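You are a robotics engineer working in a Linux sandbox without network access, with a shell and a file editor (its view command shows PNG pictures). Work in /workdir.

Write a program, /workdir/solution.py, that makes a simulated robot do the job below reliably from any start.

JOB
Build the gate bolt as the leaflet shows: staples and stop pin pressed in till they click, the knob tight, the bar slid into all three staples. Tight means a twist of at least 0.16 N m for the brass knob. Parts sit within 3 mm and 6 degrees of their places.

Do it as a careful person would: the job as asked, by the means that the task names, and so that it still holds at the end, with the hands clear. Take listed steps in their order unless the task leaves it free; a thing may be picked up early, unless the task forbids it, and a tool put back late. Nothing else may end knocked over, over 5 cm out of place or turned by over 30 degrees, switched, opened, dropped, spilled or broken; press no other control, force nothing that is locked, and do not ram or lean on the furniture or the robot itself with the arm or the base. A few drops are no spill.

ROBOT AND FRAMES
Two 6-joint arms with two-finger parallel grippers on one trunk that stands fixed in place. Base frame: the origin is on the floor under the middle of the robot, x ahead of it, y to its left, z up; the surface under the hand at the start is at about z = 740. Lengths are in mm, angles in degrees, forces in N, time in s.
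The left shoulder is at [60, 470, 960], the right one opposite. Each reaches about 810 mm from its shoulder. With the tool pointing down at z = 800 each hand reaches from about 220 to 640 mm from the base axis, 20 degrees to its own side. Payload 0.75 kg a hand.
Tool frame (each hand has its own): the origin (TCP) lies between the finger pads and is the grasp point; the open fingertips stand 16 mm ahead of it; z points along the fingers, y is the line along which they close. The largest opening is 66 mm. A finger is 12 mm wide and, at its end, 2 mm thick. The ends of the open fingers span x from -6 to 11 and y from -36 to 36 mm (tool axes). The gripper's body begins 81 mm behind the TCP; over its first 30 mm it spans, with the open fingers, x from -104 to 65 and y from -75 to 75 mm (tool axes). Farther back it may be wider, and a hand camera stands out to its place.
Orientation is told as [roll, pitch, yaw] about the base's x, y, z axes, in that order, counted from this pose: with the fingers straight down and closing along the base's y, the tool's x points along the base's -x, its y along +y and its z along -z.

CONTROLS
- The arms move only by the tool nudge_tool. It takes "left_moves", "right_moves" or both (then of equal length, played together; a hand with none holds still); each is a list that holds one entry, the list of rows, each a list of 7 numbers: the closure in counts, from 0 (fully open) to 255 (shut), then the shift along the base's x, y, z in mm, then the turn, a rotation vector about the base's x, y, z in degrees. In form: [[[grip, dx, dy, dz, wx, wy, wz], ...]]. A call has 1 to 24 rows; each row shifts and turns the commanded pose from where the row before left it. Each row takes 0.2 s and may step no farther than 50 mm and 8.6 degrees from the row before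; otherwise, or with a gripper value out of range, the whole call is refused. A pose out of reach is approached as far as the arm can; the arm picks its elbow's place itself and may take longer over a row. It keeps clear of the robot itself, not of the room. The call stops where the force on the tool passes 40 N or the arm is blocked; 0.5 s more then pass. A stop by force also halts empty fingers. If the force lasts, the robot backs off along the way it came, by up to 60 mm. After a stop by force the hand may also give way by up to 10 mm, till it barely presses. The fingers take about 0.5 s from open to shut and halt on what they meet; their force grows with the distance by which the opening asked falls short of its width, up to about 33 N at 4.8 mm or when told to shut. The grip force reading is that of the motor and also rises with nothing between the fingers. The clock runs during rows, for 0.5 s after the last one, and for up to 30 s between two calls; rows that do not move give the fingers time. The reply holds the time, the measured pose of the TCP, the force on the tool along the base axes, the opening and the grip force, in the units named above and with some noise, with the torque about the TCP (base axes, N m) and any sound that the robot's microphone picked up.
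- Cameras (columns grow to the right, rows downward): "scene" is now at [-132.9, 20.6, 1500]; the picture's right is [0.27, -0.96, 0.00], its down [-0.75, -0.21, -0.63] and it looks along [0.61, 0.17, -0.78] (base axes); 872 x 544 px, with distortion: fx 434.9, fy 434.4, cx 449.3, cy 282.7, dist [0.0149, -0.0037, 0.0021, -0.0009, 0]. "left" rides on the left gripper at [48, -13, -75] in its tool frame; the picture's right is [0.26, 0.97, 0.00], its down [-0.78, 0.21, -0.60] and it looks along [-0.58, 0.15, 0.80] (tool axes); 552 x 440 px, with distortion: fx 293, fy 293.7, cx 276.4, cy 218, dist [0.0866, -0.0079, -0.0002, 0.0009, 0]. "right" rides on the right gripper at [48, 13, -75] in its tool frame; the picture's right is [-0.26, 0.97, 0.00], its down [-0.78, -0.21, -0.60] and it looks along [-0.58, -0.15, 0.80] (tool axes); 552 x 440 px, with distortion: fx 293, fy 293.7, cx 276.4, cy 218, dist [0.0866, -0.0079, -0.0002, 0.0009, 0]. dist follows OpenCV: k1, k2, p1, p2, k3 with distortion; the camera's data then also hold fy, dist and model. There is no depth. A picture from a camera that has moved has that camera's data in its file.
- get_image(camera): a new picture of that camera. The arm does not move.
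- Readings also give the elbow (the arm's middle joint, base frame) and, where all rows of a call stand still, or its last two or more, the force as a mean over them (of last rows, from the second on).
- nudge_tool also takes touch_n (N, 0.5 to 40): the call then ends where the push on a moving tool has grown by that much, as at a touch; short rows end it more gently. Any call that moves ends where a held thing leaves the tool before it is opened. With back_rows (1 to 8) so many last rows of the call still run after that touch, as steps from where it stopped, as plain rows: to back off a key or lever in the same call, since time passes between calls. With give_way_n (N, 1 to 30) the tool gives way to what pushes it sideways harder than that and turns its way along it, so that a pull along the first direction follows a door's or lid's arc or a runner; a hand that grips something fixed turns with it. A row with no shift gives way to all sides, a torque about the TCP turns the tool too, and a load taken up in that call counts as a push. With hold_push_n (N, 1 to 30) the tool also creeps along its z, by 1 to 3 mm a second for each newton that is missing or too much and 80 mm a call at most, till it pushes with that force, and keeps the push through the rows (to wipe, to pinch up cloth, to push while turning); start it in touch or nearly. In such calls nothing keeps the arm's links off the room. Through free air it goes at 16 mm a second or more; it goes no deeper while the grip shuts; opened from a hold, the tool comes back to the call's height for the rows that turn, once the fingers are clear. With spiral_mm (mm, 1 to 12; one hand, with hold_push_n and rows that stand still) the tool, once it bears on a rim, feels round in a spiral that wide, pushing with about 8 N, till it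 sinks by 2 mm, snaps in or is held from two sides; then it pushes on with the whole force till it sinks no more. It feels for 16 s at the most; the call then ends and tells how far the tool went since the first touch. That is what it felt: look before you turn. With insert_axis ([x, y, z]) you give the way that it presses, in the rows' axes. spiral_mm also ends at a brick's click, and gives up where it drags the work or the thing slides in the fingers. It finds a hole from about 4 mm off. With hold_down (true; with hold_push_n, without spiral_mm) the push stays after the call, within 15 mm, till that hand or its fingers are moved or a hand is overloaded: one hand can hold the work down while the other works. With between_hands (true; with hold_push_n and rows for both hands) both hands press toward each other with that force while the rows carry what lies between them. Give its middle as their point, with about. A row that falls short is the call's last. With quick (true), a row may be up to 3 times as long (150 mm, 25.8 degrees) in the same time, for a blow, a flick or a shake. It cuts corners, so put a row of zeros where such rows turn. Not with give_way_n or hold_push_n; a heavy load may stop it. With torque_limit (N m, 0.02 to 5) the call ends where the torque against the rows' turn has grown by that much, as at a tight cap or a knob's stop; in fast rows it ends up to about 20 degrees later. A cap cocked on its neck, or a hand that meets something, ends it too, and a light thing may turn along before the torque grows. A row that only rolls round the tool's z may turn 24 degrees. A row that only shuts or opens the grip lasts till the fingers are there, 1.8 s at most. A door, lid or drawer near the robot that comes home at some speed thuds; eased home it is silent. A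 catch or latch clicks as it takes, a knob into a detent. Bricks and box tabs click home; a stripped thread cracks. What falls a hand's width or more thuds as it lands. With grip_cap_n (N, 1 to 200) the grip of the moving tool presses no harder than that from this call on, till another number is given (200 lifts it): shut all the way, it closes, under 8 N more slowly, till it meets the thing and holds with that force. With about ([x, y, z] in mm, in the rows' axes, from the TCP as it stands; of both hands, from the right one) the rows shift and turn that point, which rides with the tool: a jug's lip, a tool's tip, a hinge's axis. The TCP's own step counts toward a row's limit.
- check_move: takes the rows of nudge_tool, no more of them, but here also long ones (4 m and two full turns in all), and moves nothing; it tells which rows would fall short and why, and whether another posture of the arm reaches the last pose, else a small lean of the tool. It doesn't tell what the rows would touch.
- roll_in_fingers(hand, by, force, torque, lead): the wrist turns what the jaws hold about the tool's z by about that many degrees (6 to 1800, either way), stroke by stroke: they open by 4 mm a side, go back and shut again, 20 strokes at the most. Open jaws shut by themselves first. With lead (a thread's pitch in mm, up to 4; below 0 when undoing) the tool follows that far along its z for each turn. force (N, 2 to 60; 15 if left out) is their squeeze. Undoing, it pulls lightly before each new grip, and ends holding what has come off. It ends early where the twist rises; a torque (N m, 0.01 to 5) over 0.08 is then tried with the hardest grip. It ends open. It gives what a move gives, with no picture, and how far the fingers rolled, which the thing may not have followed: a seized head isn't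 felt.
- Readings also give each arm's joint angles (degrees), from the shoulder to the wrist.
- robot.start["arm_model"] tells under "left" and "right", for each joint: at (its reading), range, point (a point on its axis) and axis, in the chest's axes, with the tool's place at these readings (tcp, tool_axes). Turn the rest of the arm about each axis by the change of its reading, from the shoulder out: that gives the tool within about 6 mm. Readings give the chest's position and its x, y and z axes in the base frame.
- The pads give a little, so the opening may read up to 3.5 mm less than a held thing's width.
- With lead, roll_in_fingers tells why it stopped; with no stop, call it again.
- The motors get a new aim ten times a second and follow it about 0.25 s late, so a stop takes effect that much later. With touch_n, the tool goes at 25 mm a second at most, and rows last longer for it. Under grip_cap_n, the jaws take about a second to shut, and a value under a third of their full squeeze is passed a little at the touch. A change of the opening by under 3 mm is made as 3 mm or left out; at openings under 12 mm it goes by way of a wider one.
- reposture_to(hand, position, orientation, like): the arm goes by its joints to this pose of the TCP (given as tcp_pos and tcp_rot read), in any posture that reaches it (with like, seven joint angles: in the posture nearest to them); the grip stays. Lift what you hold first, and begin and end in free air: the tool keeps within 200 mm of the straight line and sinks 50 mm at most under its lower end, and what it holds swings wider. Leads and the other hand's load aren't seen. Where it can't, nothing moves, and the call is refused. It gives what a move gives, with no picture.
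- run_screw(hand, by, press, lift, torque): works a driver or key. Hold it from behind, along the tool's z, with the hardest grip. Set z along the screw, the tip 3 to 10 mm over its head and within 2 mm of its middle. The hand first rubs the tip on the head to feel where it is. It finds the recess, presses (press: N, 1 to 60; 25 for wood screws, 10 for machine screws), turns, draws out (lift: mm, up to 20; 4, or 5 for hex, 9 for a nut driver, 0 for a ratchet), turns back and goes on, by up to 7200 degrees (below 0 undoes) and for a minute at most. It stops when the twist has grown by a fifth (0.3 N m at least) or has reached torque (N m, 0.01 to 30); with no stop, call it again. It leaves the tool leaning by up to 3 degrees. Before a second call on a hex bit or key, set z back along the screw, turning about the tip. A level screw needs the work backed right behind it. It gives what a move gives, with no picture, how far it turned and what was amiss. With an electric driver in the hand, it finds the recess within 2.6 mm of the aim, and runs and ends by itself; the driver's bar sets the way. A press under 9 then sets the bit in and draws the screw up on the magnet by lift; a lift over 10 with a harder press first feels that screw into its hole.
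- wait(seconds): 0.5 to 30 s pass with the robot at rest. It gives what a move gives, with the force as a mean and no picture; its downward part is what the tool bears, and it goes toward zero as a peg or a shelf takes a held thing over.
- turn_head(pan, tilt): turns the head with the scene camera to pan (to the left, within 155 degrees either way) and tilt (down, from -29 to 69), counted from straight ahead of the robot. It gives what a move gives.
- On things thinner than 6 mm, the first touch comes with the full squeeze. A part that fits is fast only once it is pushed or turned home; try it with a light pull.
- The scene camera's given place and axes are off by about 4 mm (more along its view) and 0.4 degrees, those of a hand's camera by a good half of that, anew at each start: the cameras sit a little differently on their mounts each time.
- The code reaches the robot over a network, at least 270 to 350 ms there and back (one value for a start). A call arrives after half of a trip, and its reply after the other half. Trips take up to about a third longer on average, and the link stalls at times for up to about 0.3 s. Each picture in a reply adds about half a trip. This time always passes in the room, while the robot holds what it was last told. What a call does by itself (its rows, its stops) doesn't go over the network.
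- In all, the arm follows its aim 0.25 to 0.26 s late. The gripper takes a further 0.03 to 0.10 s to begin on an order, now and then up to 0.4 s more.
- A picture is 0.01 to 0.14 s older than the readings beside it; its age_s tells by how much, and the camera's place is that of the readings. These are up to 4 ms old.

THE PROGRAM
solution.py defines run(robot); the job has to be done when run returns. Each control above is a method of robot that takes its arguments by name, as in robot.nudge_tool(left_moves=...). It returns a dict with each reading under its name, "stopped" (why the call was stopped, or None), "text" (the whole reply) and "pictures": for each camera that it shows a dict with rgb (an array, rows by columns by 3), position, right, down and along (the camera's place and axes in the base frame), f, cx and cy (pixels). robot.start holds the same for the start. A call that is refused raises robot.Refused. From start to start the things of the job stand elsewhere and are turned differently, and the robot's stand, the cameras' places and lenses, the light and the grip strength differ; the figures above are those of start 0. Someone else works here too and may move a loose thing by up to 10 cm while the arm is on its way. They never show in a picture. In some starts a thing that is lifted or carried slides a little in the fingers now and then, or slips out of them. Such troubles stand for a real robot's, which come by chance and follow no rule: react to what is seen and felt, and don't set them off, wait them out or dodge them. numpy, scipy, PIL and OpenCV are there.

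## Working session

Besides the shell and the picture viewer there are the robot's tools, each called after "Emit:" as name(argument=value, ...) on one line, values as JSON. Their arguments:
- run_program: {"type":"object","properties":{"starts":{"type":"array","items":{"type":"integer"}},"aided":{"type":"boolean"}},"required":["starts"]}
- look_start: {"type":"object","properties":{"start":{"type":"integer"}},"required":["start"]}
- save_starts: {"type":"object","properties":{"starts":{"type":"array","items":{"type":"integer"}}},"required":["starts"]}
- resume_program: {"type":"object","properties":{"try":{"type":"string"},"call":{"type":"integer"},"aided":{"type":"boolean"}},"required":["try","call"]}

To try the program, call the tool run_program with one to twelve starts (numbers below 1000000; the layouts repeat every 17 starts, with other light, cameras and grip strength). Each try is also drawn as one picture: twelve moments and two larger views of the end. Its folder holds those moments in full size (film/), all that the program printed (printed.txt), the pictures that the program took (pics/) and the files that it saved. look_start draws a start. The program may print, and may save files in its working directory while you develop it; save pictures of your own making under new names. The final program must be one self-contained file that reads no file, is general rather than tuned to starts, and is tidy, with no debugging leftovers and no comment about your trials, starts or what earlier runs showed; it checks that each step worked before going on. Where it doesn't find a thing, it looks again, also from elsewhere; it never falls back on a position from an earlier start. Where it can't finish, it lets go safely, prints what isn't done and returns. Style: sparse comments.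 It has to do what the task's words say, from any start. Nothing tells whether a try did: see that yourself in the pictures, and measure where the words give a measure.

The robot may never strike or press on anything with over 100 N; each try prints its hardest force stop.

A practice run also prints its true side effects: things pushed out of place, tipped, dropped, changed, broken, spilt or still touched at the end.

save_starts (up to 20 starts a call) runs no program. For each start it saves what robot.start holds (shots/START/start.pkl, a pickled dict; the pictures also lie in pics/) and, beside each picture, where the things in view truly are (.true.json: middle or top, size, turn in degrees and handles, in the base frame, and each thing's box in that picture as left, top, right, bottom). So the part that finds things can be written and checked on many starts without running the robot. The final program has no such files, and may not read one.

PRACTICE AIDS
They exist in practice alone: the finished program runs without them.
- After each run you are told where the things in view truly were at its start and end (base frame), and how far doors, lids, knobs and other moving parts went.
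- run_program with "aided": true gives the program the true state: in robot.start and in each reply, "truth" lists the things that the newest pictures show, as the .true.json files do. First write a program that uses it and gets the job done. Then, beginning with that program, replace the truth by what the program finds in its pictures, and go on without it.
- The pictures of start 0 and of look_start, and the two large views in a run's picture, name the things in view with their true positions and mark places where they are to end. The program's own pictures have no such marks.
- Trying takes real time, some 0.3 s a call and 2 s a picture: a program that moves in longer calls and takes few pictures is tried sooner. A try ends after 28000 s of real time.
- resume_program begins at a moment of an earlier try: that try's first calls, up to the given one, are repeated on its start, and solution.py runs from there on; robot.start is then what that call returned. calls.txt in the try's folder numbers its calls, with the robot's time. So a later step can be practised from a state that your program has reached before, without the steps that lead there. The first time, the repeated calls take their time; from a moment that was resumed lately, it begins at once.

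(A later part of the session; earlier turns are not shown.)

```bash
cd /workdir; cat src/e_arm.py src/f_room.py src/h_find.py
```

```text
REACH = 585.0
SLACK = np.array([0.33, 0.9, 0.5, 0.15, 0.15, 0.35])
STIFFNESS = np.array([80, 220, 260, 55, 75, 30]) * RAD


class Trouble(Exception):
    pass


class Arm:
    """One arm. Poses given to it and taken from it are true poses, corrected by its calibration."""

    def __init__(self, robot, hand, cal):
        self.robot, self.hand, self.cal = robot, hand, cal
        self.grip, self.sounds = 0, []
        self.part = self.hold = None
        self.read(robot.start)
        self.aim, self.bias = self.q.copy(), np.zeros(6)

    def read(self, reply):
        self.reply = reply
        tilt = Rotation.from_euler('xyz', reply[self.hand + '_tcp_rot'], degrees=True).as_matrix()
        q = np.delete(np.array(reply[self.hand + '_joint angles'], float), 2)
        self.q = joints_at(self.hand, pose(reply[self.hand + '_tcp_pos'], tilt) @ DOWN, q)
        self.opening = reply[self.hand + '_opening']
        self.sounds += [line for line in reply['text'].splitlines() if line.startswith('heard')]

    @property
    def tool(self):
        return self.pose_at(self.q)

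    @property
    def tip(self):
        return apply(self.tool, TIP)

    def pose_at(self, q):
        return self.cal.base[self.hand] @ forward(self.hand, q + self.cal.of(self.hand)[:6])[0]

    def solve(self, M):
        q = inverse(self.hand, self.cal.unbase[self.hand] @ M)
        return None if q is None else q - self.cal.of(self.hand)[:6]

    def ease(self, *poses):
        """How far the postures stay from the joints' limits and from a straight elbow or wrist, in degrees."""
        least = 90
        for M in poses:
            q = self.solve(M)
            if q is None:
                return -90
            waist, lift, elbow, roll, pitch, spin = q.tolist()
            least = min(least, 120 - abs(waist), 2 * (66 - lift), lift + 60, elbow - 36, 165 - elbow,
                        160 - abs(roll), 1.5 * (pitch - 16), 121 - pitch, 168 - abs(spin))
        return least

    def look(self):
        view = View(self.robot.get_image(camera=self.hand)['pictures'][self.hand])
        view.camera, view.state = self.hand, joints_at(self.hand, view.told @ inv(MOUNT[self.hand]), self.q)
        view.eye = self.cal.eye(self.hand, view.state)[0]
        view.tool = view.eye @ inv(self.cal.mount(self.hand))
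        view.hidden = view.mask(placed(fingers(self.opening), view.tool), 3)
        return view

    def send(self, aims, still=0, **options):
        """Commands a series of joint angles. Returns why the move was stopped, if it was."""
        steps, last = [], self.aim
        for aim in aims:
            poses = [forward(self.hand, q)[0] for q in [last] + self.sweep(aim, last, 45, 8)]
            steps += [np.r_[b[:3, 3] - a[:3, 3], rotvec(b[:3, :3] @ a[:3, :3].T)] for a, b in zip(poses, poses[1:])]
            last = aim
        rows = [[float(self.grip)] + [round(float(x), 3) for x in step] for step in steps + [np.zeros(6)] * still]
        self.aim = last
        for k in range(0, len(rows), 24):
            self.read(self.robot.nudge_tool(**{self.hand + '_moves': [rows[k:k + 24]]}, **options))
            if self.reply['stopped'] or 'out of reach' in self.reply['text']:
                self.aim, self.bias = self.q.copy(), np.zeros(6)
                return self.reply['stopped'] or 'it fell short'

    def follow(self, path):
        """Each joint is led by its friction slack while it moves. What it then still misses is kept as its bias."""
        points = forward(self.hand, path[-1])[1]
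        slack = 0.85 * SLACK * [1, 0.2 + 0.8 * norm((points[3] - points[0])[:2]) / 480, 1, 1, 1, 1]
        lead, last, aims = np.zeros(6), self.q, []
        for q in path:
            step = q - last
            lead = lead + np.clip(abs(step) / 0.05, 0, 1) ** 2 * (np.sign(step) * slack - lead)
            aims.append(q + self.bias + lead)
            last = q
        stopped = self.send(aims + [aims[-1]] * 2 + [path[-1] + self.bias])
        if stopped:
            raise Trouble(f'the {self.hand} arm was stopped: {stopped}')
        self.bias = self.aim - self.q

    def line(self, M, step=25, swing=5):
        A = self.tool
        far, turned = gap(A, M)
        n = int(np.ceil(max(far / step, turned / swing, 1)))
        path = [self.solve(between(A, M, t)) for t in np.arange(1, n + 1) / n]
        if any(q is None for q in path):
            raise Trouble('a pose is out of reach')
        return list(np.unwrap([self.q] + path, axis=0, period=360)[1:])

    def sweep(self, q1, q0=None, step=35, swing=6.5):
        q0 = self.q if q0 is None else q0
        parts = 8 if abs(q1 - q0).max() > 10 else 1
        poses = [forward(self.hand, q0 + (q1 - q0) * t)[0] for t in np.linspace(0, 1, parts + 1)]
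        rate = max(max(far / step, turned / swing) for far, turned in map(gap, poses, poses[1:]))
        n = int(np.ceil(max(parts * rate, 1)))
        return [q0 + (q1 - q0) * t for t in np.arange(1, n + 1) / n]

    def raised(self, q, height):
        """The joints for the same pose higher up, drawn in as far as the reach demands."""
        M = shift(z=height) @ self.pose_at(q)
        wrist = apply(M, -HAND * EZ) - shoulder(self.hand)
        M[:3, 3] -= wrist * max(0, 1 - REACH / norm(wrist))
        high = self.solve(M)
        return q + wrap(high - q) if height else q

    def route(self, goal, things):
        """Joint angles that lead to the goal, over the things where need be."""
        X = np.r_[BODY, finger_points(self.opening), apply(self.hold, self.part.skin) if self.part else finger_points(65.9 * (1 - self.grip / 255))]
        room = lambda qs: clearance(spread([self.pose_at(q) for q in qs], X), things)
        need = min(30, room([self.q]) - 1, room([goal]) - 1)
        best = None
        for rise, fall in ((0, 0), (40, 40), (80, 80), (80, 140), (140, 80), (140, 140), (200, 200)):
            a, b = self.raised(self.q, rise), self.raised(goal, fall)
            middle = self.sweep(b, a)
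            path = (self.sweep(a) if rise else []) + middle + (self.sweep(goal, b) if fall else [])
            margin = min(room(path) - need, room(middle) - min(35, 10 + 2.5 * len(middle)))
            if best is None or margin > best[0]:
                best = margin, path
            if margin >= 0:
                break
        return best[1]

    def travel(self, M, things):
        goal = self.solve(M)
        if goal is None:
            raise Trouble('a pose is out of reach')
        self.follow(self.route(goal, things))

    def miss(self, M, point=TIP):
        return np.r_[apply(M, point) - apply(self.tool, point), rotvec(M[:3, :3] @ self.tool[:3, :3].T)]

    def trim(self, M, point, tolerance):
        """The joint angles that bring a point of the tool to its place, moving the stickier joints least."""
        A, points, axes = forward(self.hand, self.q + self.cal.of(self.hand)[:6])
        J = np.c_[np.cross(axes, apply(A, point) - points) * RAD, axes].T / tolerance[:, None]
        miss, best = self.miss(M, point) / tolerance, None
        for big in itertools.product((0, 1), repeat=3):
            free = np.r_[big, 1, 1, 1]
            step = solve((J * free).T @ (J * free) + 0.1 * np.eye(6), (J * free).T @ miss)
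            cost = norm(miss - J @ step) ** 2 + 0.35 * sum(big)
            if best is None or cost < best[0]:
                best = cost, self.q + step
        return best[1]

    def settle(self, M, within=0.7, height=None, point=TIP, tries=7):
        tolerance = np.array([within, within, height or within, 1.5 * within + 0.3, 1.5 * within + 0.3, within + 0.1])
        for _ in range(tries):
            miss = self.miss(M, point)
            if max(norm(miss[:2]) / within, *abs(miss / tolerance)) < 1:
                return True
            far = norm(miss[:3]) > 4 or norm(miss[3:]) > 3
            self.follow(self.line(M, 8, 3) if far else [self.trim(M, point, tolerance)])
        return False

    def lower(self, M, point=TIP, step=2.5):
        """Goes down to a pose in small, corrected steps until it meets something. Returns how far it stays above."""
        free, stalls = self.bias, 0
        above = -self.miss(M, point)[2]
        while above > 0.4 and stalls < 3:
            self.follow([self.trim(shift(z=max(above - step, -0.5)) @ M, point, np.array([0.6, 0.6, 0.7, 1.2, 1.2, 0.7]))])
            above, before = -self.miss(M, point)[2], above
            stalls = stalls + 1 if before - above < 0.5 else 0
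            if before - above > 0.6 * step:
                free = self.bias
        self.relax(free)
        return above

    def glide(self, A, B, step=12):
        """Follows the line from one pose to another in corrected steps."""
        n = int(np.ceil(max(gap(A, B)[0] / step, 1)))
        for t in np.arange(1, n + 1) / n:
            self.follow(self.line(between(A, B, t), 4))

    def shove(self, M, way, length):
        """Pushes along a line from a pose, in ever smaller steps. Returns how far it got."""
        gone = lambda: -self.miss(M)[:3] @ way
        for _ in range(int(length / 6) + 9):
            if length - gone() < 0.6:
                break
            self.follow(self.line(pose(way * (gone() + min(0.6 * (length - gone()) + 0.3, 9))) @ M, 3))
        return gone()

    def relax(self, bias):
        self.bias = bias
        self.send([self.q + bias], still=1)

    def rise(self, height, back=0):
        self.follow(self.line(self.pose_at(self.raised(self.solve(self.tool @ shift(z=-back)), height)), 12))

    def lean(self, force, point=TIP):
        """The joint offsets that make a point of the tool push with a force."""
        M, points, axes = forward(self.hand, self.q)
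        return np.cross(axes, apply(M, point) - points) @ force / 1000 / STIFFNESS

    def open_to(self, width):
        grip, self.grip = self.grip, float(np.clip(255 * (1 - width / 65.9), 0, 255))
        if grip != self.grip or abs(self.opening - width) > 3:
            self.send([], still=3)


class Thing:
    """`lying` is its pose on a point of the table. `carry` lists grips to move it with, `mount` those to build it in with."""

    def __init__(self, name, shape, lying=np.eye(4), carry=(), mount=None):
        self.name, self.shape, self.lying, self.pose = name, shape, lying, lying
        self.carry, self.mount, self.mark = carry, mount or carry, None
        solids = [X for X, material in shape if material not in ('hole', 'steel')]
        self.lo, self.hi = np.array([X.min(0) for X in solids]), np.array([X.max(0) for X in solids])
        self.middle = (self.lo.min(0) + self.hi.max(0)) / 2
        self.radius = norm(self.hi.max(0) - self.middle)

    def skin(self):
        return np.concatenate([lattice(*np.c_[lo, hi].ravel(), 12) for lo, hi in zip(self.lo, self.hi)])

    @property
    def centre(self):
        return apply(self.pose, self.middle)

    @property
    def solid(self):
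        return placed(self.shape, self.pose)

    def at(self, M):
        other = copy.copy(self)
        other.pose = M
        return other

    def distance(self, X, horizon=60):
        X = X[norm(X - self.centre, axis=1) < self.radius + horizon]
        if not len(X):
            return horizon
        X = apply(inv(self.pose), X)[:, None]
        out = np.maximum(self.lo - X, X - self.hi)
        return min(horizon, (norm(np.maximum(out, 0), axis=2) + np.minimum(out.max(2), 0)).min())


def spread(poses, X):
    poses = np.reshape(poses, (-1, 4, 4))
    return (np.einsum('pij,nj->pni', poses[:, :3, :3], X) + poses[:, None, :3, 3]).reshape(-1, 3)


def finger_points(opening):
    return np.concatenate([FINGER * [1, s, 1] + [0, s * opening / 2, 0] for s in (1, -1)])


def clearance(X, things, table=True):
    return min([X[:, 2].min() - TABLE if table else 60] + [thing.distance(X) for thing in things])


def grasp(point, approach, closing):
    """The tool's pose with the ends of the fingers at a point."""
    z = np.asarray(approach, float) / norm(approach)
    y = closing - z * (z @ closing)
    R = np.c_[np.cross(y, z), y, z] / [norm(y), norm(y), 1]
    return pose(point - R @ TIP, R)


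def aimed(hand, point, distance, yaw, lean, tilt):
    """The tool's pose at which its camera sees a point just beyond the fingertips."""
    camera = MOUNT[hand][:3, 3]
    ray = 0.25 * EX - camera / norm(camera)
    R = rot(yaw * EZ) @ rot(lean * EX) @ rot(tilt * EY) @ DOWN[:3, :3]
    return pose(point - R @ (camera + ray * distance / norm(ray)), R)


Grip = collections.namedtuple('Grip', 'pose width opening weight')


def grips(point, down, across, width, tilts, gaps=(8, 4.5), weight=1.0, rise=0.0):
    """Grips across a part. A leaning tool is set higher by `rise` times the sine of its lean."""
    return [Grip(grasp(point - down * rise * abs(np.sin(tilt * RAD)), rot(across * tilt) @ down, across * sign), width,
                 min(width + 2 * gap, 65.9), weight * (1 - abs(tilt) / 70) * (1 if gap == gaps[0] else 0.8))
            for tilt in tilts for sign in (1, -1) for gap in gaps]


def slanted(point, width):
    """The grip on a lying part that leaves the hand clear of the board once the part stands upright."""
    approach = rot(40 * EY) @ EX
    return [Grip(grasp(point, approach, np.cross(EX, approach)), width, width + 2 * gap, weight) for gap, weight in ((8, 1), (4.5, 0.8))]


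def plate_grips(x, across, width):
    return grips((x, 0, 1), -EZ, across, width, (0, 8, -8, 16, -16, 24, -24), (8,), 1 - abs(x) / 25, 4.9)


def bar_grips(x):
    return grips((x, 0, -1.5), -EZ, EY, 18, (0, 10, -10, 20, -20, 30, -30), (7, 4.5), rise=4.9)


def on_side(height, middle):
    return shift(z=height) @ turn(y=90) @ shift(z=-middle)


LEANS = (0, 12, -12, 24, -24, 36, -36)
KINDS = {thing.name: thing for thing in (
    Thing('board', BOARD, shift(z=BOARD_H)),
    Thing('rack', RACK),
    Thing('rest', REST),
    Thing('back plate', BACK, carry=[grip for x in (0, 10, -10) for grip in plate_grips(x, EY, 54)]),
    Thing('keeper plate', KEEPER, carry=plate_grips(0, EY, 54) + plate_grips(0, EX, 52)),
    Thing('bar', BAR, shift(z=6), bar_grips(0)),
    Thing('knob', KNOB, on_side(13, 12.8), grips((7, 0, 21), EX, EY, 26, LEANS) + grips((2, 0, 12.8), EX, EZ, 39.6, LEANS[:3], weight=0.4),
          slanted((2.5, 0, 18.5), 26)),
    Thing('staple', STAPLE, on_side(7, 1.1), grips((5, 0, 8), EX, EY, 32, LEANS, rise=4.9) + grips((4, 0, 15.7), EX, EZ, 5, LEANS[:3], (5,), 0.5),
          slanted((0, 0, 9), 32)),
    Thing('pin', PIN, on_side(8, 5), grips((5, 0, 9), EX, EY, 16, LEANS, rise=3) + grips((2, 0, 5), EX, EZ, 34, LEANS[:3], weight=0.4),
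          slanted((2, 0, 9), 16)))}
ROBOT = Thing('robot', [(box(0, 188, -700, 700, 700, 842), 'metal')] + [(box(0, 203, y - 90, y + 90, 700, 900), 'metal') for y in (-470, 470)])


def best_of(options, bound, exact):
    """The option whose exact merit is highest and above zero. `bound` is a quick upper limit of that merit."""
    top, choice = 0, None
    for limit, option in sorted(((bound(option), option) for option in options), key=lambda pair: -pair[0]):
        if limit <= top:
            break
        merit = min(limit, exact(option))
        if merit > top:
            top, choice = merit, option
    return choice


def leeway(M, opening, things):
    """How much room the hand has at a pose and on its way down to it. Zero is the least that will do."""
    tips = clearance(spread([shift(z=z) @ M for z in (3, 12)], finger_points(opening)), things, table=False)
    return min(3 * (tips - 2), clearance(spread([M, shift(z=30) @ M], BODY), things) - 7)


# What each kind is told by: material, step and range of the turns tried, size of a map cell, width of the rim compared with it.
LOOKS = {'board': ('wood', 6, 180, 4, 14), 'rack': ('wood', 6, 180, 4, 14), 'rest': ('wood', 6, 180, 3, 9),
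         'back plate': ('steel', 8, 180, 3, 10), 'bar': ('steel', 4, 180, 3, 10), 'keeper plate': ('steel', 10, 180, 3, 10),
         'knob': ('brass', 20, 360, 2, 7), 'staple': ('metal', 15, 360, 2, 6), 'pin': ('metal', 20, 360, 2, 6)}
LEANING = ('back plate', 'keeper plate', 'bar')


def level_grid(middle, half, cell):
    x, y = np.meshgrid(*[middle[k] + cell * np.arange(-(half[k] // cell), half[k] // cell + 1) for k in (0, 1)], indexing='ij')
    return np.stack([x, y, np.full_like(x, middle[2], float)], -1)


def matches(view, thing, middle, half, count=1, fine=1.0):
    """The likeliest poses of a thing that lies within `half` of a point of a surface, by how it stands out from its rim."""
    material, step, span, cell, rim = LOOKS[thing.name]
    cell *= fine
    size = int((thing.radius + rim + 12) / cell)
    level = middle[2] + apply(thing.lying, thing.middle)[2]
    grid = level_grid((*middle[:2], level), np.add(half, size * cell), cell)
    uv = view.project(grid)
    seen = ~covered(view.hidden, uv.reshape(-1, 2)).reshape(grid.shape[:2])
    if not seen.any():
        return []
    image = sample(view.maps[material], uv)
    around = [cv2.blur(a.astype(np.float32), (15, 15)) for a in (image * seen, seen)]
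    image = np.where(seen, image, (around[0] + 0.02 * np.median(image[seen])) / (around[1] + 0.02)).astype(np.float32)
    eye, scores, yaws = view.eye[:3, 3], [], np.arange(0, span, step)
    for yaw in yaws:
        whole, inside = np.zeros((2, 2 * size + 1, 2 * size + 1), np.uint8)
        for X, kind in placed(thing.shape, pose(middle, (0, 0, yaw)) @ thing.lying):
            X = eye + (X - eye) * ((level - eye[2]) / (X[:, 2:] - eye[2]))
            hull = cv2.convexHull(((X - middle)[:, 1::-1] / cell + size).astype(np.float32))[:, 0]
            paint(whole, hull)
            if kind != 'hole':
                paint(inside, hull, int(material != 'wood' or kind == 'wood'))
        ring = cv2.dilate(whole, cv2.getStructuringElement(cv2.MORPH_ELLIPSE, (2 * int(rim / cell) + 1,) * 2)) - whole
        scores.append(cv2.matchTemplate(image, (inside / inside.sum() - ring / ring.sum()).astype(np.float32), cv2.TM_CCORR))
    best, yaw, spots = np.max(scores, 0), yaws[np.argmax(scores, 0)], grid[size:-size, size:-size]
    best[~seen[size:-size, size:-size]] = 0
    found = []
    for _ in range(count):
        k = np.unravel_index(np.argmax(best), best.shape)
        found.append((float(best[k]), pose((*spots[k][:2], middle[2]), (0, 0, yaw[k])) @ thing.lying))
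        best[norm(spots - spots[k], axis=2) < 22] = 0
    return found


def table_and_leaflet(view):
    """The view with all but the free table top hidden, and the leaflet that stands on it."""
    def hull(mask, size, share):
        mask = cv2.morphologyEx(mask.astype(np.uint8), cv2.MORPH_OPEN, np.ones((size, size)))
        blobs = cv2.findContours(mask, cv2.RETR_EXTERNAL, cv2.CHAIN_APPROX_NONE)[0]
        if not blobs:
            raise Trouble('the table and the leaflet are not in sight')
        least = share * max(map(cv2.contourArea, blobs))
        return cv2.convexHull(np.concatenate([blob for blob in blobs if cv2.contourArea(blob) >= least]))[:, 0]

    grid = level_grid((550, 0, TABLE), (320, 860), 4)
    uv = view.project(grid)
    green, steel, light = (sample(view.maps[name], uv) for name in ('green', 'steel', 'light'))
    green = cv2.blur(green, (5, 5)) > 0.5 * np.percentile(green[:, 130:300], 65)
    light -= np.median(light[green])
    corners = hull(green & (light > -1), 15, 0.1)
    table, free = np.zeros(green.shape, np.uint8), np.zeros(view.size, np.uint8)
    paint(table, corners)
    paint(free, uv[corners[:, 1], corners[:, 0]])
    corners = hull((table > 0) & (steel > 0.6) & (light > -0.3) & (grid[..., 0] > 560), 2, 1)
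    paint(free, uv[corners[:, 1], corners[:, 0]], 0)
    view = copy.copy(view)
    view.hidden = cv2.dilate(1 - free, np.ones((5, 5), np.uint8))
    paint(table, corners, 2)
    sheet = grid[table == 2]
    foot = min((turn(z=yaw) for yaw in range(-30, 31)), key=lambda M: np.ptp(np.percentile(sheet @ M[:3, 0], (0, 12))))
    X = apply(inv(foot), sheet)
    X = X[X[:, 0] < X[:, 0].min() + 25]
    y0, y1 = X[:, 1].min() - 10, X[:, 1].max() + 10
    leaflet = Thing('leaflet', [(box(0, 60, y0, y1, 0, 120), 'paper'), (box(20, 140, y0, y1, 120, 275), 'paper')])
    return view, leaflet.at(foot @ shift(X[:, 0].min(), 0, TABLE))


def spot(view, thing, middle, half):
    """A large thing's likeliest pose, and how well it stands out."""
    score, M = matches(view, thing, np.add(middle, (0, 0, 7 * (thing.name in LEANING))), half)[0]
    doubt = [8, 8, 4 if thing.name in LEANING else 1.5, 0.3, 0.3, 8]
    fits = [fit([view], thing.shape, M @ turn(z=yaw), doubt, FINE) for yaw in (0, 180)]
    return score, max(fits, key=lambda found: found.score).pose


def specks(view, middle, half):
    """Small dark things, the plainest first: their scores and poses as a staple and as a pin."""
    found = sorted((match for name in ('staple', 'pin') for match in
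                    [(score, KINDS[name].at(M)) for score, M in matches(view, KINDS[name], middle, half, 8)]), key=lambda match: -match[0])
    groups = []
    for score, thing in found:
        group = next((g for g in groups if norm(next(iter(g.values()))[1].centre - thing.centre) < 24), None)
        if group is None:
            groups.append({thing.name: (score, thing)})
        else:
            group.setdefault(thing.name, (score, thing))
    return groups


def search(views, thing, reach=24):
    """The best fit of a thing near where it is taken to be."""
    leans = thing.name in LEANING
    doubt = [10, 10, 8, 12, 12, 10] if leans else [10, 10, 0.5, 0.3, 0.3, 15]
    base = thing.centre - EZ * apply(thing.lying, thing.middle)[2]
    starts = [M for _, M in matches(views[0], thing, base, (reach, reach), 1, 0.5)]
    if thing.name in ('bar', 'board', 'rack'):
        starts += [M @ turn(z=180) for M in starts]
    elif not leans:
        starts += [nudged(M @ pose(thing.middle), np.r_[0, 0, 0, 0, 0, yaw]) @ pose(-thing.middle) for M in starts for yaw in (180, 25, -25)]
    fits = [fit(views, thing.shape, M, doubt) for M in starts + [thing.pose]]
    return max(fits, key=lambda found: found.score)
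```

```bash
cd /workdir; cat src/i_survey.py src/j_job.py
```

```text
FLAT = np.array([5, 5, 0.5, 0.3, 0.3, 6])
PARKED = {hand: shift(250, -480 * SIDE[hand], 1050) @ DOWN for hand in SIDE}
MIDDLE, HALF = np.array([470, 50, TABLE]), (220, 680)


class Survey:
    """Keeps track of where everything is."""

    def __init__(self, robot):
        self.robot, self.cal, self.random = robot, Calibration(), np.random.default_rng(0)
        self.arms = self.left, self.right = [Arm(robot, hand, self.cal) for hand in SIDE]
        self.things, self.board = [ROBOT], None

    def named(self, name):
        return [thing for thing in self.things if thing.name == name]

    def besides(self, thing):
        return [other for other in self.things if other is not thing]

    def park(self, arm):
        if gap(arm.tool, PARKED[arm.hand])[0] > 60:
            arm.travel(PARKED[arm.hand], self.things)

    def use(self, arm):
        self.park(self.right if arm is self.left else self.left)
        return arm

    def nearer_arm(self, point):
        return self.left if norm((point - shoulder('left'))[:2]) < 640 or point[1] > 0 else self.right

    def overview(self):
        for arm in self.arms:
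            self.park(arm)
        view = View(self.robot.get_image(camera='scene')['pictures']['scene'])
        view.camera, view.state, view.eye = 'scene', view.told, self.cal.eye('scene', view.told)[0]
        return view

    def headroom(self, M):
        X = spread(M, np.r_[BODY, finger_points(66)])
        return min(clearance(X, self.things) - 30, X[:, 2].min() - TABLE - 55)

    def look_from(self, arm, M):
        if M is None:
            raise Trouble('there is no place to look from')
        self.use(arm).open_to(66)
        arm.travel(M, self.things)
        return arm.look()

    def view_of(self, arm, point, distances=(190, 230, 290, 360), unlike=()):
        """A picture of a point, from as nearly above as the arm allows and from another side than the views in `unlike`."""
        def bound(M):
            ease = arm.ease(M)
            if ease <= 0:
                return ease
            sight = point - apply(M, MOUNT[arm.hand][:3, 3])
            novelty = min([30] + [angle(sight, point - view.eye[:3, 3]) for view in unlike]) / 30
            return (min(ease, 12) * novelty * (distances[0] / norm(sight)) ** 1.5 * (1 - angle(sight, -EZ) / 100)
                    / (1 + norm(arm.solve(M) - arm.q) / 600))

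        poses = [aimed(arm.hand, point, d, yaw, lean, tilt)
                 for yaw in range(0, 360, 30) for lean in (0, 20, -20) for tilt in range(-45, 46, 15) for d in distances]
        return self.look_from(arm, best_of(poses, bound, self.headroom))

    def telling_view(self, arm, things):
        """The view of one of the things that tells most about the arm's errors, and how much that is."""
        options = []
        for _ in range(900):
            thing = things[self.random.integers(len(things))]
            x, distance, *angles = self.random.uniform((-60, 170, -180, -30, -55), (60, 340, 180, 30, 55))
            point = apply(thing.pose, thing.middle + x * EX)
            M = aimed(arm.hand, point, distance, *angles)
            if arm.ease(M) > 8 and angle(point - apply(M, MOUNT[arm.hand][:3, 3]), -EZ) < 55:
                options.append((self.cal.surprise(arm.hand, arm.solve(M), thing.mark) * (1 - distance / 1000), thing, M))
        return best_of(options, lambda option: option[0], lambda option: 100 * self.headroom(option[2]))

    def sight_mark(self, view, thing):
        """Fits a thing in a view whose camera is still in doubt, and learns from it."""
        guess = thing.pose if thing.mark is None else self.cal.mark(thing.mark)
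        if thing.mark is None:
            starts = [M @ turn(z=yaw) for M in (matches(view, thing, [*guess[:2, 3], TABLE], (70, 70))[0][1], guess) for yaw in (0, 180)]
            doubt = np.diag([10, 10, 6, 2, 2, 3]) ** 2
        else:
            starts, doubt = [guess], self.cal.expect(view, thing.mark)
        fits = []
        while len(fits) < 20 and (not fits or len(fits) % len(starts) or max(found.score for found in fits) < 0.82):
            M = starts[len(fits) % len(starts)]
            start = nudged(M, self.random.multivariate_normal(np.zeros(6), doubt) * (len(fits) >= len(starts)))
            fits.append(fit([view], thing.shape, M, [30, 30, 30, 8, 8, 8], WIDE if len(fits) or doubt[0, 0] > 9 else NEAR, start))
        found = max(fits, key=lambda found: found.score)
        if found.score < 0.7 or found.count < 90:
            return False
        if thing.mark is None:
            thing.mark = self.cal.new_mark(pose((*found.pose[:2, 3], TABLE), (0, 0, heading(found.pose[:, 0]))) @ thing.lying)
        else:
            miss = np.r_[found.pose[:3, 3] - guess[:3, 3], rotvec(found.pose[:3, :3] @ guess[:3, :3].T)]
            if miss @ solve(doubt + inv(found.weight + 1e-6 * np.eye(6)), miss) > 70:
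                return False
        self.cal.add(view, thing.mark, found)
        thing.pose = self.cal.mark(thing.mark)
        return True

    def calibrate(self, arm, things, count):
        for thing in things:
            views = []
            while thing.mark is None:
                if len(views) == 3:
                    raise Trouble(f'the {thing.name} is not where it was')
                views.append(self.view_of(arm, thing.centre, (290, 340, 400), views))
                self.sight_mark(views[-1], thing)
        misses = 0
        while count:
            choice = self.telling_view(arm, things)
            if choice is None or misses == 3:
                raise Trouble(f'the {arm.hand} camera does not see the {things[0].name} as expected')
            seen = self.sight_mark(self.look_from(arm, choice[2]), choice[1])
            count, misses = count - seen, 0 if seen else misses + 1
        for thing in things:
            thing.pose = self.cal.mark(thing.mark)

    def lay_out(self, view):
        """Takes the larger things from the scene camera's view. Returns that view with them hidden."""
        view, leaflet = table_and_leaflet(view)
        self.things = [ROBOT, leaflet] + [thing for thing in self.things if thing.mark is not None]
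        for name in ('board', 'rack', 'rest', 'back plate', 'bar', 'keeper plate', 'knob'):
            if not self.named(name):
                self.things.append(KINDS[name].at(spot(view, KINDS[name], MIDDLE, HALF)[1]))
            if name != 'rest':
                view = view.without(self.named(name)[0].solid, 4)
        self.board = self.named('board')[0]
        return view.without(self.named('rest')[0].solid)

    def survey(self):
        self.robot.turn_head(pan=5, tilt=55)
        self.cal.__init__()
        self.things = [ROBOT]
        self.lay_out(self.overview())
        rack = self.named('rack')[0]
        self.calibrate(self.left, [self.board], 6)
        self.calibrate(self.right, [rack, self.board], 7)
        view = self.overview()
        for thing in (self.board, rack):
            self.sight_mark(view, thing)
        return self.lay_out(view.seen_from(self.cal.eye('scene', view.told)[0]))

    def locate(self, arm, thing):
        views = [self.view_of(arm, thing.centre)]
        if thing.name in LEANING:
            views.append(self.view_of(arm, thing.centre, unlike=views))
        found = search(views, thing)
        if found.score < 0.3:
            raise Trouble(f'the {thing.name} is not where it was')
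        thing.pose = found.pose

    def confirm(self, view, thing, least=0.3):
        found = fit([view], thing.shape, thing.pose, FLAT)
        if found.score < least:
            raise Trouble(f'the {thing.name} has moved')
        thing.pose = found.pose

    def see_board(self, view):
        found = fit([view], self.board.shape, self.board.pose, [2, 2, 0.6, 0.15, 0.15, 0.6])
        if found.score < 0.4:
            raise Trouble('the board has moved')
        self.board.pose = found.pose


class Job(Survey):
    """The left arm builds. The right arm only brings things within its reach."""

    def see_hold(self, arm, view):
        """Measures how the part sits in the fingers. They keep it centred, but it can slide and swing between them."""
        M, tips = view.tool @ arm.hold, view.tool @ pose(TIP)
        A = adjoint(pose(tips[:3, 3] - M[:3, 3], tips[:3, :3]))
        found = fit([view], arm.part.shape, M, A @ np.diag([1.5, 0.4, 1.5, 1, 3, 1]) ** 2 @ A.T)
        if found.score < 0.3:
            raise Trouble(f'the {arm.part.name} has slipped')
        arm.hold = inv(view.tool) @ found.pose

    def pick(self, arm, part, grip):
        self.use(arm).open_to(grip.opening)
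        arm.travel(shift(z=38) @ part.pose @ grip.pose, self.things)
        self.confirm(arm.look(), part)
        G = part.pose @ grip.pose
        arm.settle(shift(z=10) @ G, 1.5, 3)
        arm.settle(G, 1.0, 0.7, tries=4)
        if norm(arm.miss(G)[:3]) > 3.5:
            raise Trouble(f'the fingers did not get down beside the {part.name}')
        off = untwist(pose(-TIP) @ inv(arm.tool) @ G @ pose(TIP)) * [1, 0, 1, 0, 1, 0]
        arm.open_to(0)
        if not -4.5 < arm.opening - grip.width < 2:
            raise Trouble(f'the grip on the {part.name} failed')
        arm.part, arm.hold, arm.taken = part, pose(TIP) @ twist(off) @ pose(-TIP) @ inv(grip.pose), grip
        self.things.remove(part)
        arm.rise(35)

    def release(self, arm):
        part, arm.part = arm.part, None
        part.pose = arm.tool @ arm.hold
        self.things.append(part)
        arm.open_to(arm.opening + 9)

    def put_down(self, arm, M):
        part = arm.part
        arm.travel(shift(z=25) @ M @ inv(arm.hold), self.things)
        arm.settle(shift(z=5) @ M @ inv(arm.hold), 2)
        arm.lower(M @ inv(arm.hold))
        self.release(arm)
        part.pose = shift(z=M[2, 3] - part.pose[2, 3]) @ part.pose
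        arm.rise(35)

    def plan_mount(self, part, seats):
        """A grip of the left hand with which the part can be both taken and seated, and that seat."""
        arm, others = self.left, self.besides(part)

        def ends(option):
            grip, seat = option
            return part.pose @ grip.pose, shift(z=4) @ self.board.pose @ seat @ grip.pose

        def exact(option):
            (start, end), grip = ends(option), option[0]
            return grip.weight * min(leeway(start, grip.opening, others), leeway(end, grip.width + 8, others))

        return best_of(itertools.product(part.mount, seats), lambda option: option[0].weight * min(arm.ease(*ends(option)), 18), exact)

    def plan_move(self, part, keep_free=()):
        """An arm, a grip and a free place on the table where the left hand can take the part for building."""
        others = self.besides(part)
        ready = sorted(part.mount, key=lambda grip: -grip.weight)[:2]
        places = [pose((x, y, TABLE), (0, 0, yaw)) @ part.lying
                  for x in range(295, 530, 28) for y in range(-90, 560, 28) for yaw in range(0, 360, 30)]
        places = [(M, max(self.left.ease(M @ grip.pose) for grip in ready) - 4) for M in places]
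        places = [(M, min(ease, 16)) for M, ease in places if ease > 0]
        takes = [(arm, grip, min(arm.ease(part.pose @ grip.pose), 16)) for arm in (self.left, self.right) for grip in part.carry]
        takes = [(arm, grip, min(ease, leeway(part.pose @ grip.pose, grip.opening, others))) for arm, grip, ease in takes if ease > 0]
        takes = sorted((take for take in takes if take[2] > 0), key=lambda take: -take[1].weight * take[2])[:14]

        @functools.cache
        def room(k):
            X = apply(places[k][0], part.skin)
            free = min(clearance(X, others, table=False) - 14, clearance(X, keep_free, table=False) - 14, X[:, 0].min() - 272)
            return free if free <= 0 else min(free, max(leeway(places[k][0] @ grip.pose, grip.opening, others) for grip in ready))

        def weight(option):
            (_, grip, _), k = option
            return grip.weight / (1 + gap(places[k][0], part.pose)[0] / 2000)

        def bound(option):
            (arm, grip, merit), k = option
            return weight(option) * min(merit, places[k][1], arm.ease(places[k][0] @ grip.pose))

        def exact(option):
            (_, grip, _), k = option
            return room(k) if room(k) <= 0 else weight(option) * min(room(k), leeway(places[k][0] @ grip.pose, grip.width + 9, others))

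        choice = best_of(itertools.product(takes, range(len(places))), bound, exact)
        if choice is None:
            raise Trouble(f'there is no way to move the {part.name}')
        return choice[0][0], choice[0][1], places[choice[1]][0]

    def move(self, part, keep_free=()):
        arm, grip, place = self.plan_move(part, keep_free)
        self.pick(arm, part, grip)
        self.put_down(arm, place)

    def fetch(self, part, seats):
        """Takes a part in the left hand, if need be after laying it elsewhere. Returns the seat that suits the grip."""
        for _ in range(3):
            self.locate(self.nearer_arm(part.centre), part)
            plan = self.plan_mount(part, seats)
            if plan:
                self.pick(self.left, part, plan[0])
                return plan[1]
            self.move(part)
        raise Trouble(f'there is no good grip on the {part.name}')

    def over(self, seat, height):
        return shift(z=height) @ self.board.pose @ seat @ inv(self.left.hold)

    def sight(self):
        arm = self.left
        view = arm.look()
        self.see_hold(arm, view)
        self.see_board(view.without(placed(arm.part.shape, view.tool @ arm.hold), 4))

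    def insert(self, seat, touch, enough, deep):
        """Lowers the held part into its seat. The heights are above the seat: first contact, safe to let go, lowest aim."""
        arm = self.left
        arm.travel(self.over(seat, touch + 28), self.things)
        for _ in range(4):
            arm.settle(self.over(seat, touch + 10), 2, 3)
            self.sight()
            point = apply(arm.hold, (0, 0, arm.part.lo[:, 2].min()))
            arm.settle(self.over(seat, touch + 3), 0.7, 1.5, point)
            if deep + arm.lower(self.over(seat, deep), point) < enough:
                return
            arm.rise(10)
        raise Trouble(f'the {arm.part.name} does not go in')

    def build_in(self, part, seat):
        self.things.remove(part)
        self.board.__dict__.update(Thing('board', self.board.shape + placed(part.shape, seat), self.board.lying).at(self.board.pose).__dict__)

    def press(self, top):
        """Presses with the shut fingers on a point until something clicks."""
        arm = self.left
        options = [(grasp(top - rot(across * tilt) @ np.cross(EZ, across) * 4 * np.sign(tilt), rot(across * tilt) @ -EZ, across), 1 - abs(tilt) / 50)
                   for across in (rot(a * EZ) @ EX for a in range(0, 360, 30)) for tilt in (0, 8, -8, 16, -16, 24, -24, 32, -32)]
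        choice = best_of(options, lambda o: o[1] * min(arm.ease(o[0]), 18) / (1 + norm(arm.solve(o[0]) - arm.q) / 2000) if arm.ease(o[0]) > 0 else 0,
                         lambda o: o[1] * leeway(shift(z=6) @ o[0], 0, self.things))
        if choice is None:
            raise Trouble('there is no room to press')
        G = choice[0]
        point = apply(inv(G), top)
        arm.open_to(0)
        arm.travel(shift(z=25) @ G, self.things)
        arm.settle(shift(z=4) @ G, 0.9, 1.5, point)
        free, heard, start = arm.bias, len(arm.sounds), arm.q
        for force in (7, 13, 19, 25, 31):
            aim = arm.trim(shift(z=-arm.miss(G, point)[2]) @ G, point, np.array([2, 2, 1, 3, 3, 3])) + arm.lean(-force * EZ, point)
            stopped = arm.send([(arm.aim + aim) / 2, aim], still=4)
            if stopped or arm.sounds[heard:]:
                break
        level = apply(arm.tool, point)[2]
        arm.relax(free)
        arm.rise(30)
        return level, arm.sounds[heard:]

    def see_bar(self, bar):
        """Measures by its bore how far the bar is slid in."""
        x = (inv(self.board.pose) @ bar.pose)[0, 3]
        view = self.view_of(self.left, apply(bar.pose, (BORE_X, 0, 6)))
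        self.see_board(view.without(placed(BAR, bar.pose), 3))
        B = self.board.pose
        A = adjoint(pose(r=B[:3, :3]))
        doubt = A @ np.diag([4, 0.8, 0.1, 0.1, 0.1, 0.1]) ** 2 @ A.T
        found = max((fit([view], BAR[1:2], B @ shift(x + d, 0, 11), doubt, (7, 5, 3, 2)) for d in (0, 5, -5, 10, -10)), key=lambda f: f.score)
        if found.score < 0.45:
            raise Trouble('the bar is not where it was put')
        bar.pose = found.pose
        return (inv(B) @ bar.pose)[0, 3]

    def slide(self, bar, stroke):
        """Pushes the bar at one end with the shut fingers, so that it finds its own way through the staples."""
        arm, way = self.left, self.board.pose[:3, 0] * np.sign(stroke)
        end = apply(bar.pose, (-95 * np.sign(stroke), 0, -1.5))
        options = []
        for sign, tilt in itertools.product((1, -1), range(-16, 33, 8)):
            across = np.cross(EZ, way)
            G = grasp(end, rot(-across * tilt) @ -EZ, across * sign)
            lead = ((apply(G, PUSHER) - end) @ way).max()
            options.append((pose(-way * (lead + 5)) @ G, 1 - abs(tilt - 10) / 60))
        ends = lambda G: (G, pose(way * (abs(stroke) + 5)) @ G)
        choice = best_of(options, lambda o: o[1] * min(arm.ease(*ends(o[0])), 14),
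                         lambda o: o[1] * (8 + min(leeway(G, 0, self.besides(bar)) for G in ends(o[0]))))
        if choice is None:
            raise Trouble('the bar is out of reach')
        G = choice[0]
        arm.open_to(0)
        arm.travel(shift(z=30) @ G, self.things)
        arm.settle(shift(z=12) @ G, 1.5, 3)
        arm.settle(G, 1.2, 1.0, tries=4)
        free = arm.bias
        bar.pose = pose(way * (arm.shove(G, way, abs(stroke) + 5) - 5)) @ bar.pose
        arm.bias = free
        arm.follow(arm.line(pose(-5 * way) @ arm.tool))
        arm.rise(30)

    def slide_home(self, bar):
        x = self.see_bar(bar)
        for _ in range(6):
            if abs(BAR_X - x) < 1.3:
                return
            self.slide(bar, BAR_X - x - 0.3 * np.sign(BAR_X - x))
            x = self.see_bar(bar)
        raise Trouble('the bar does not slide home')
```

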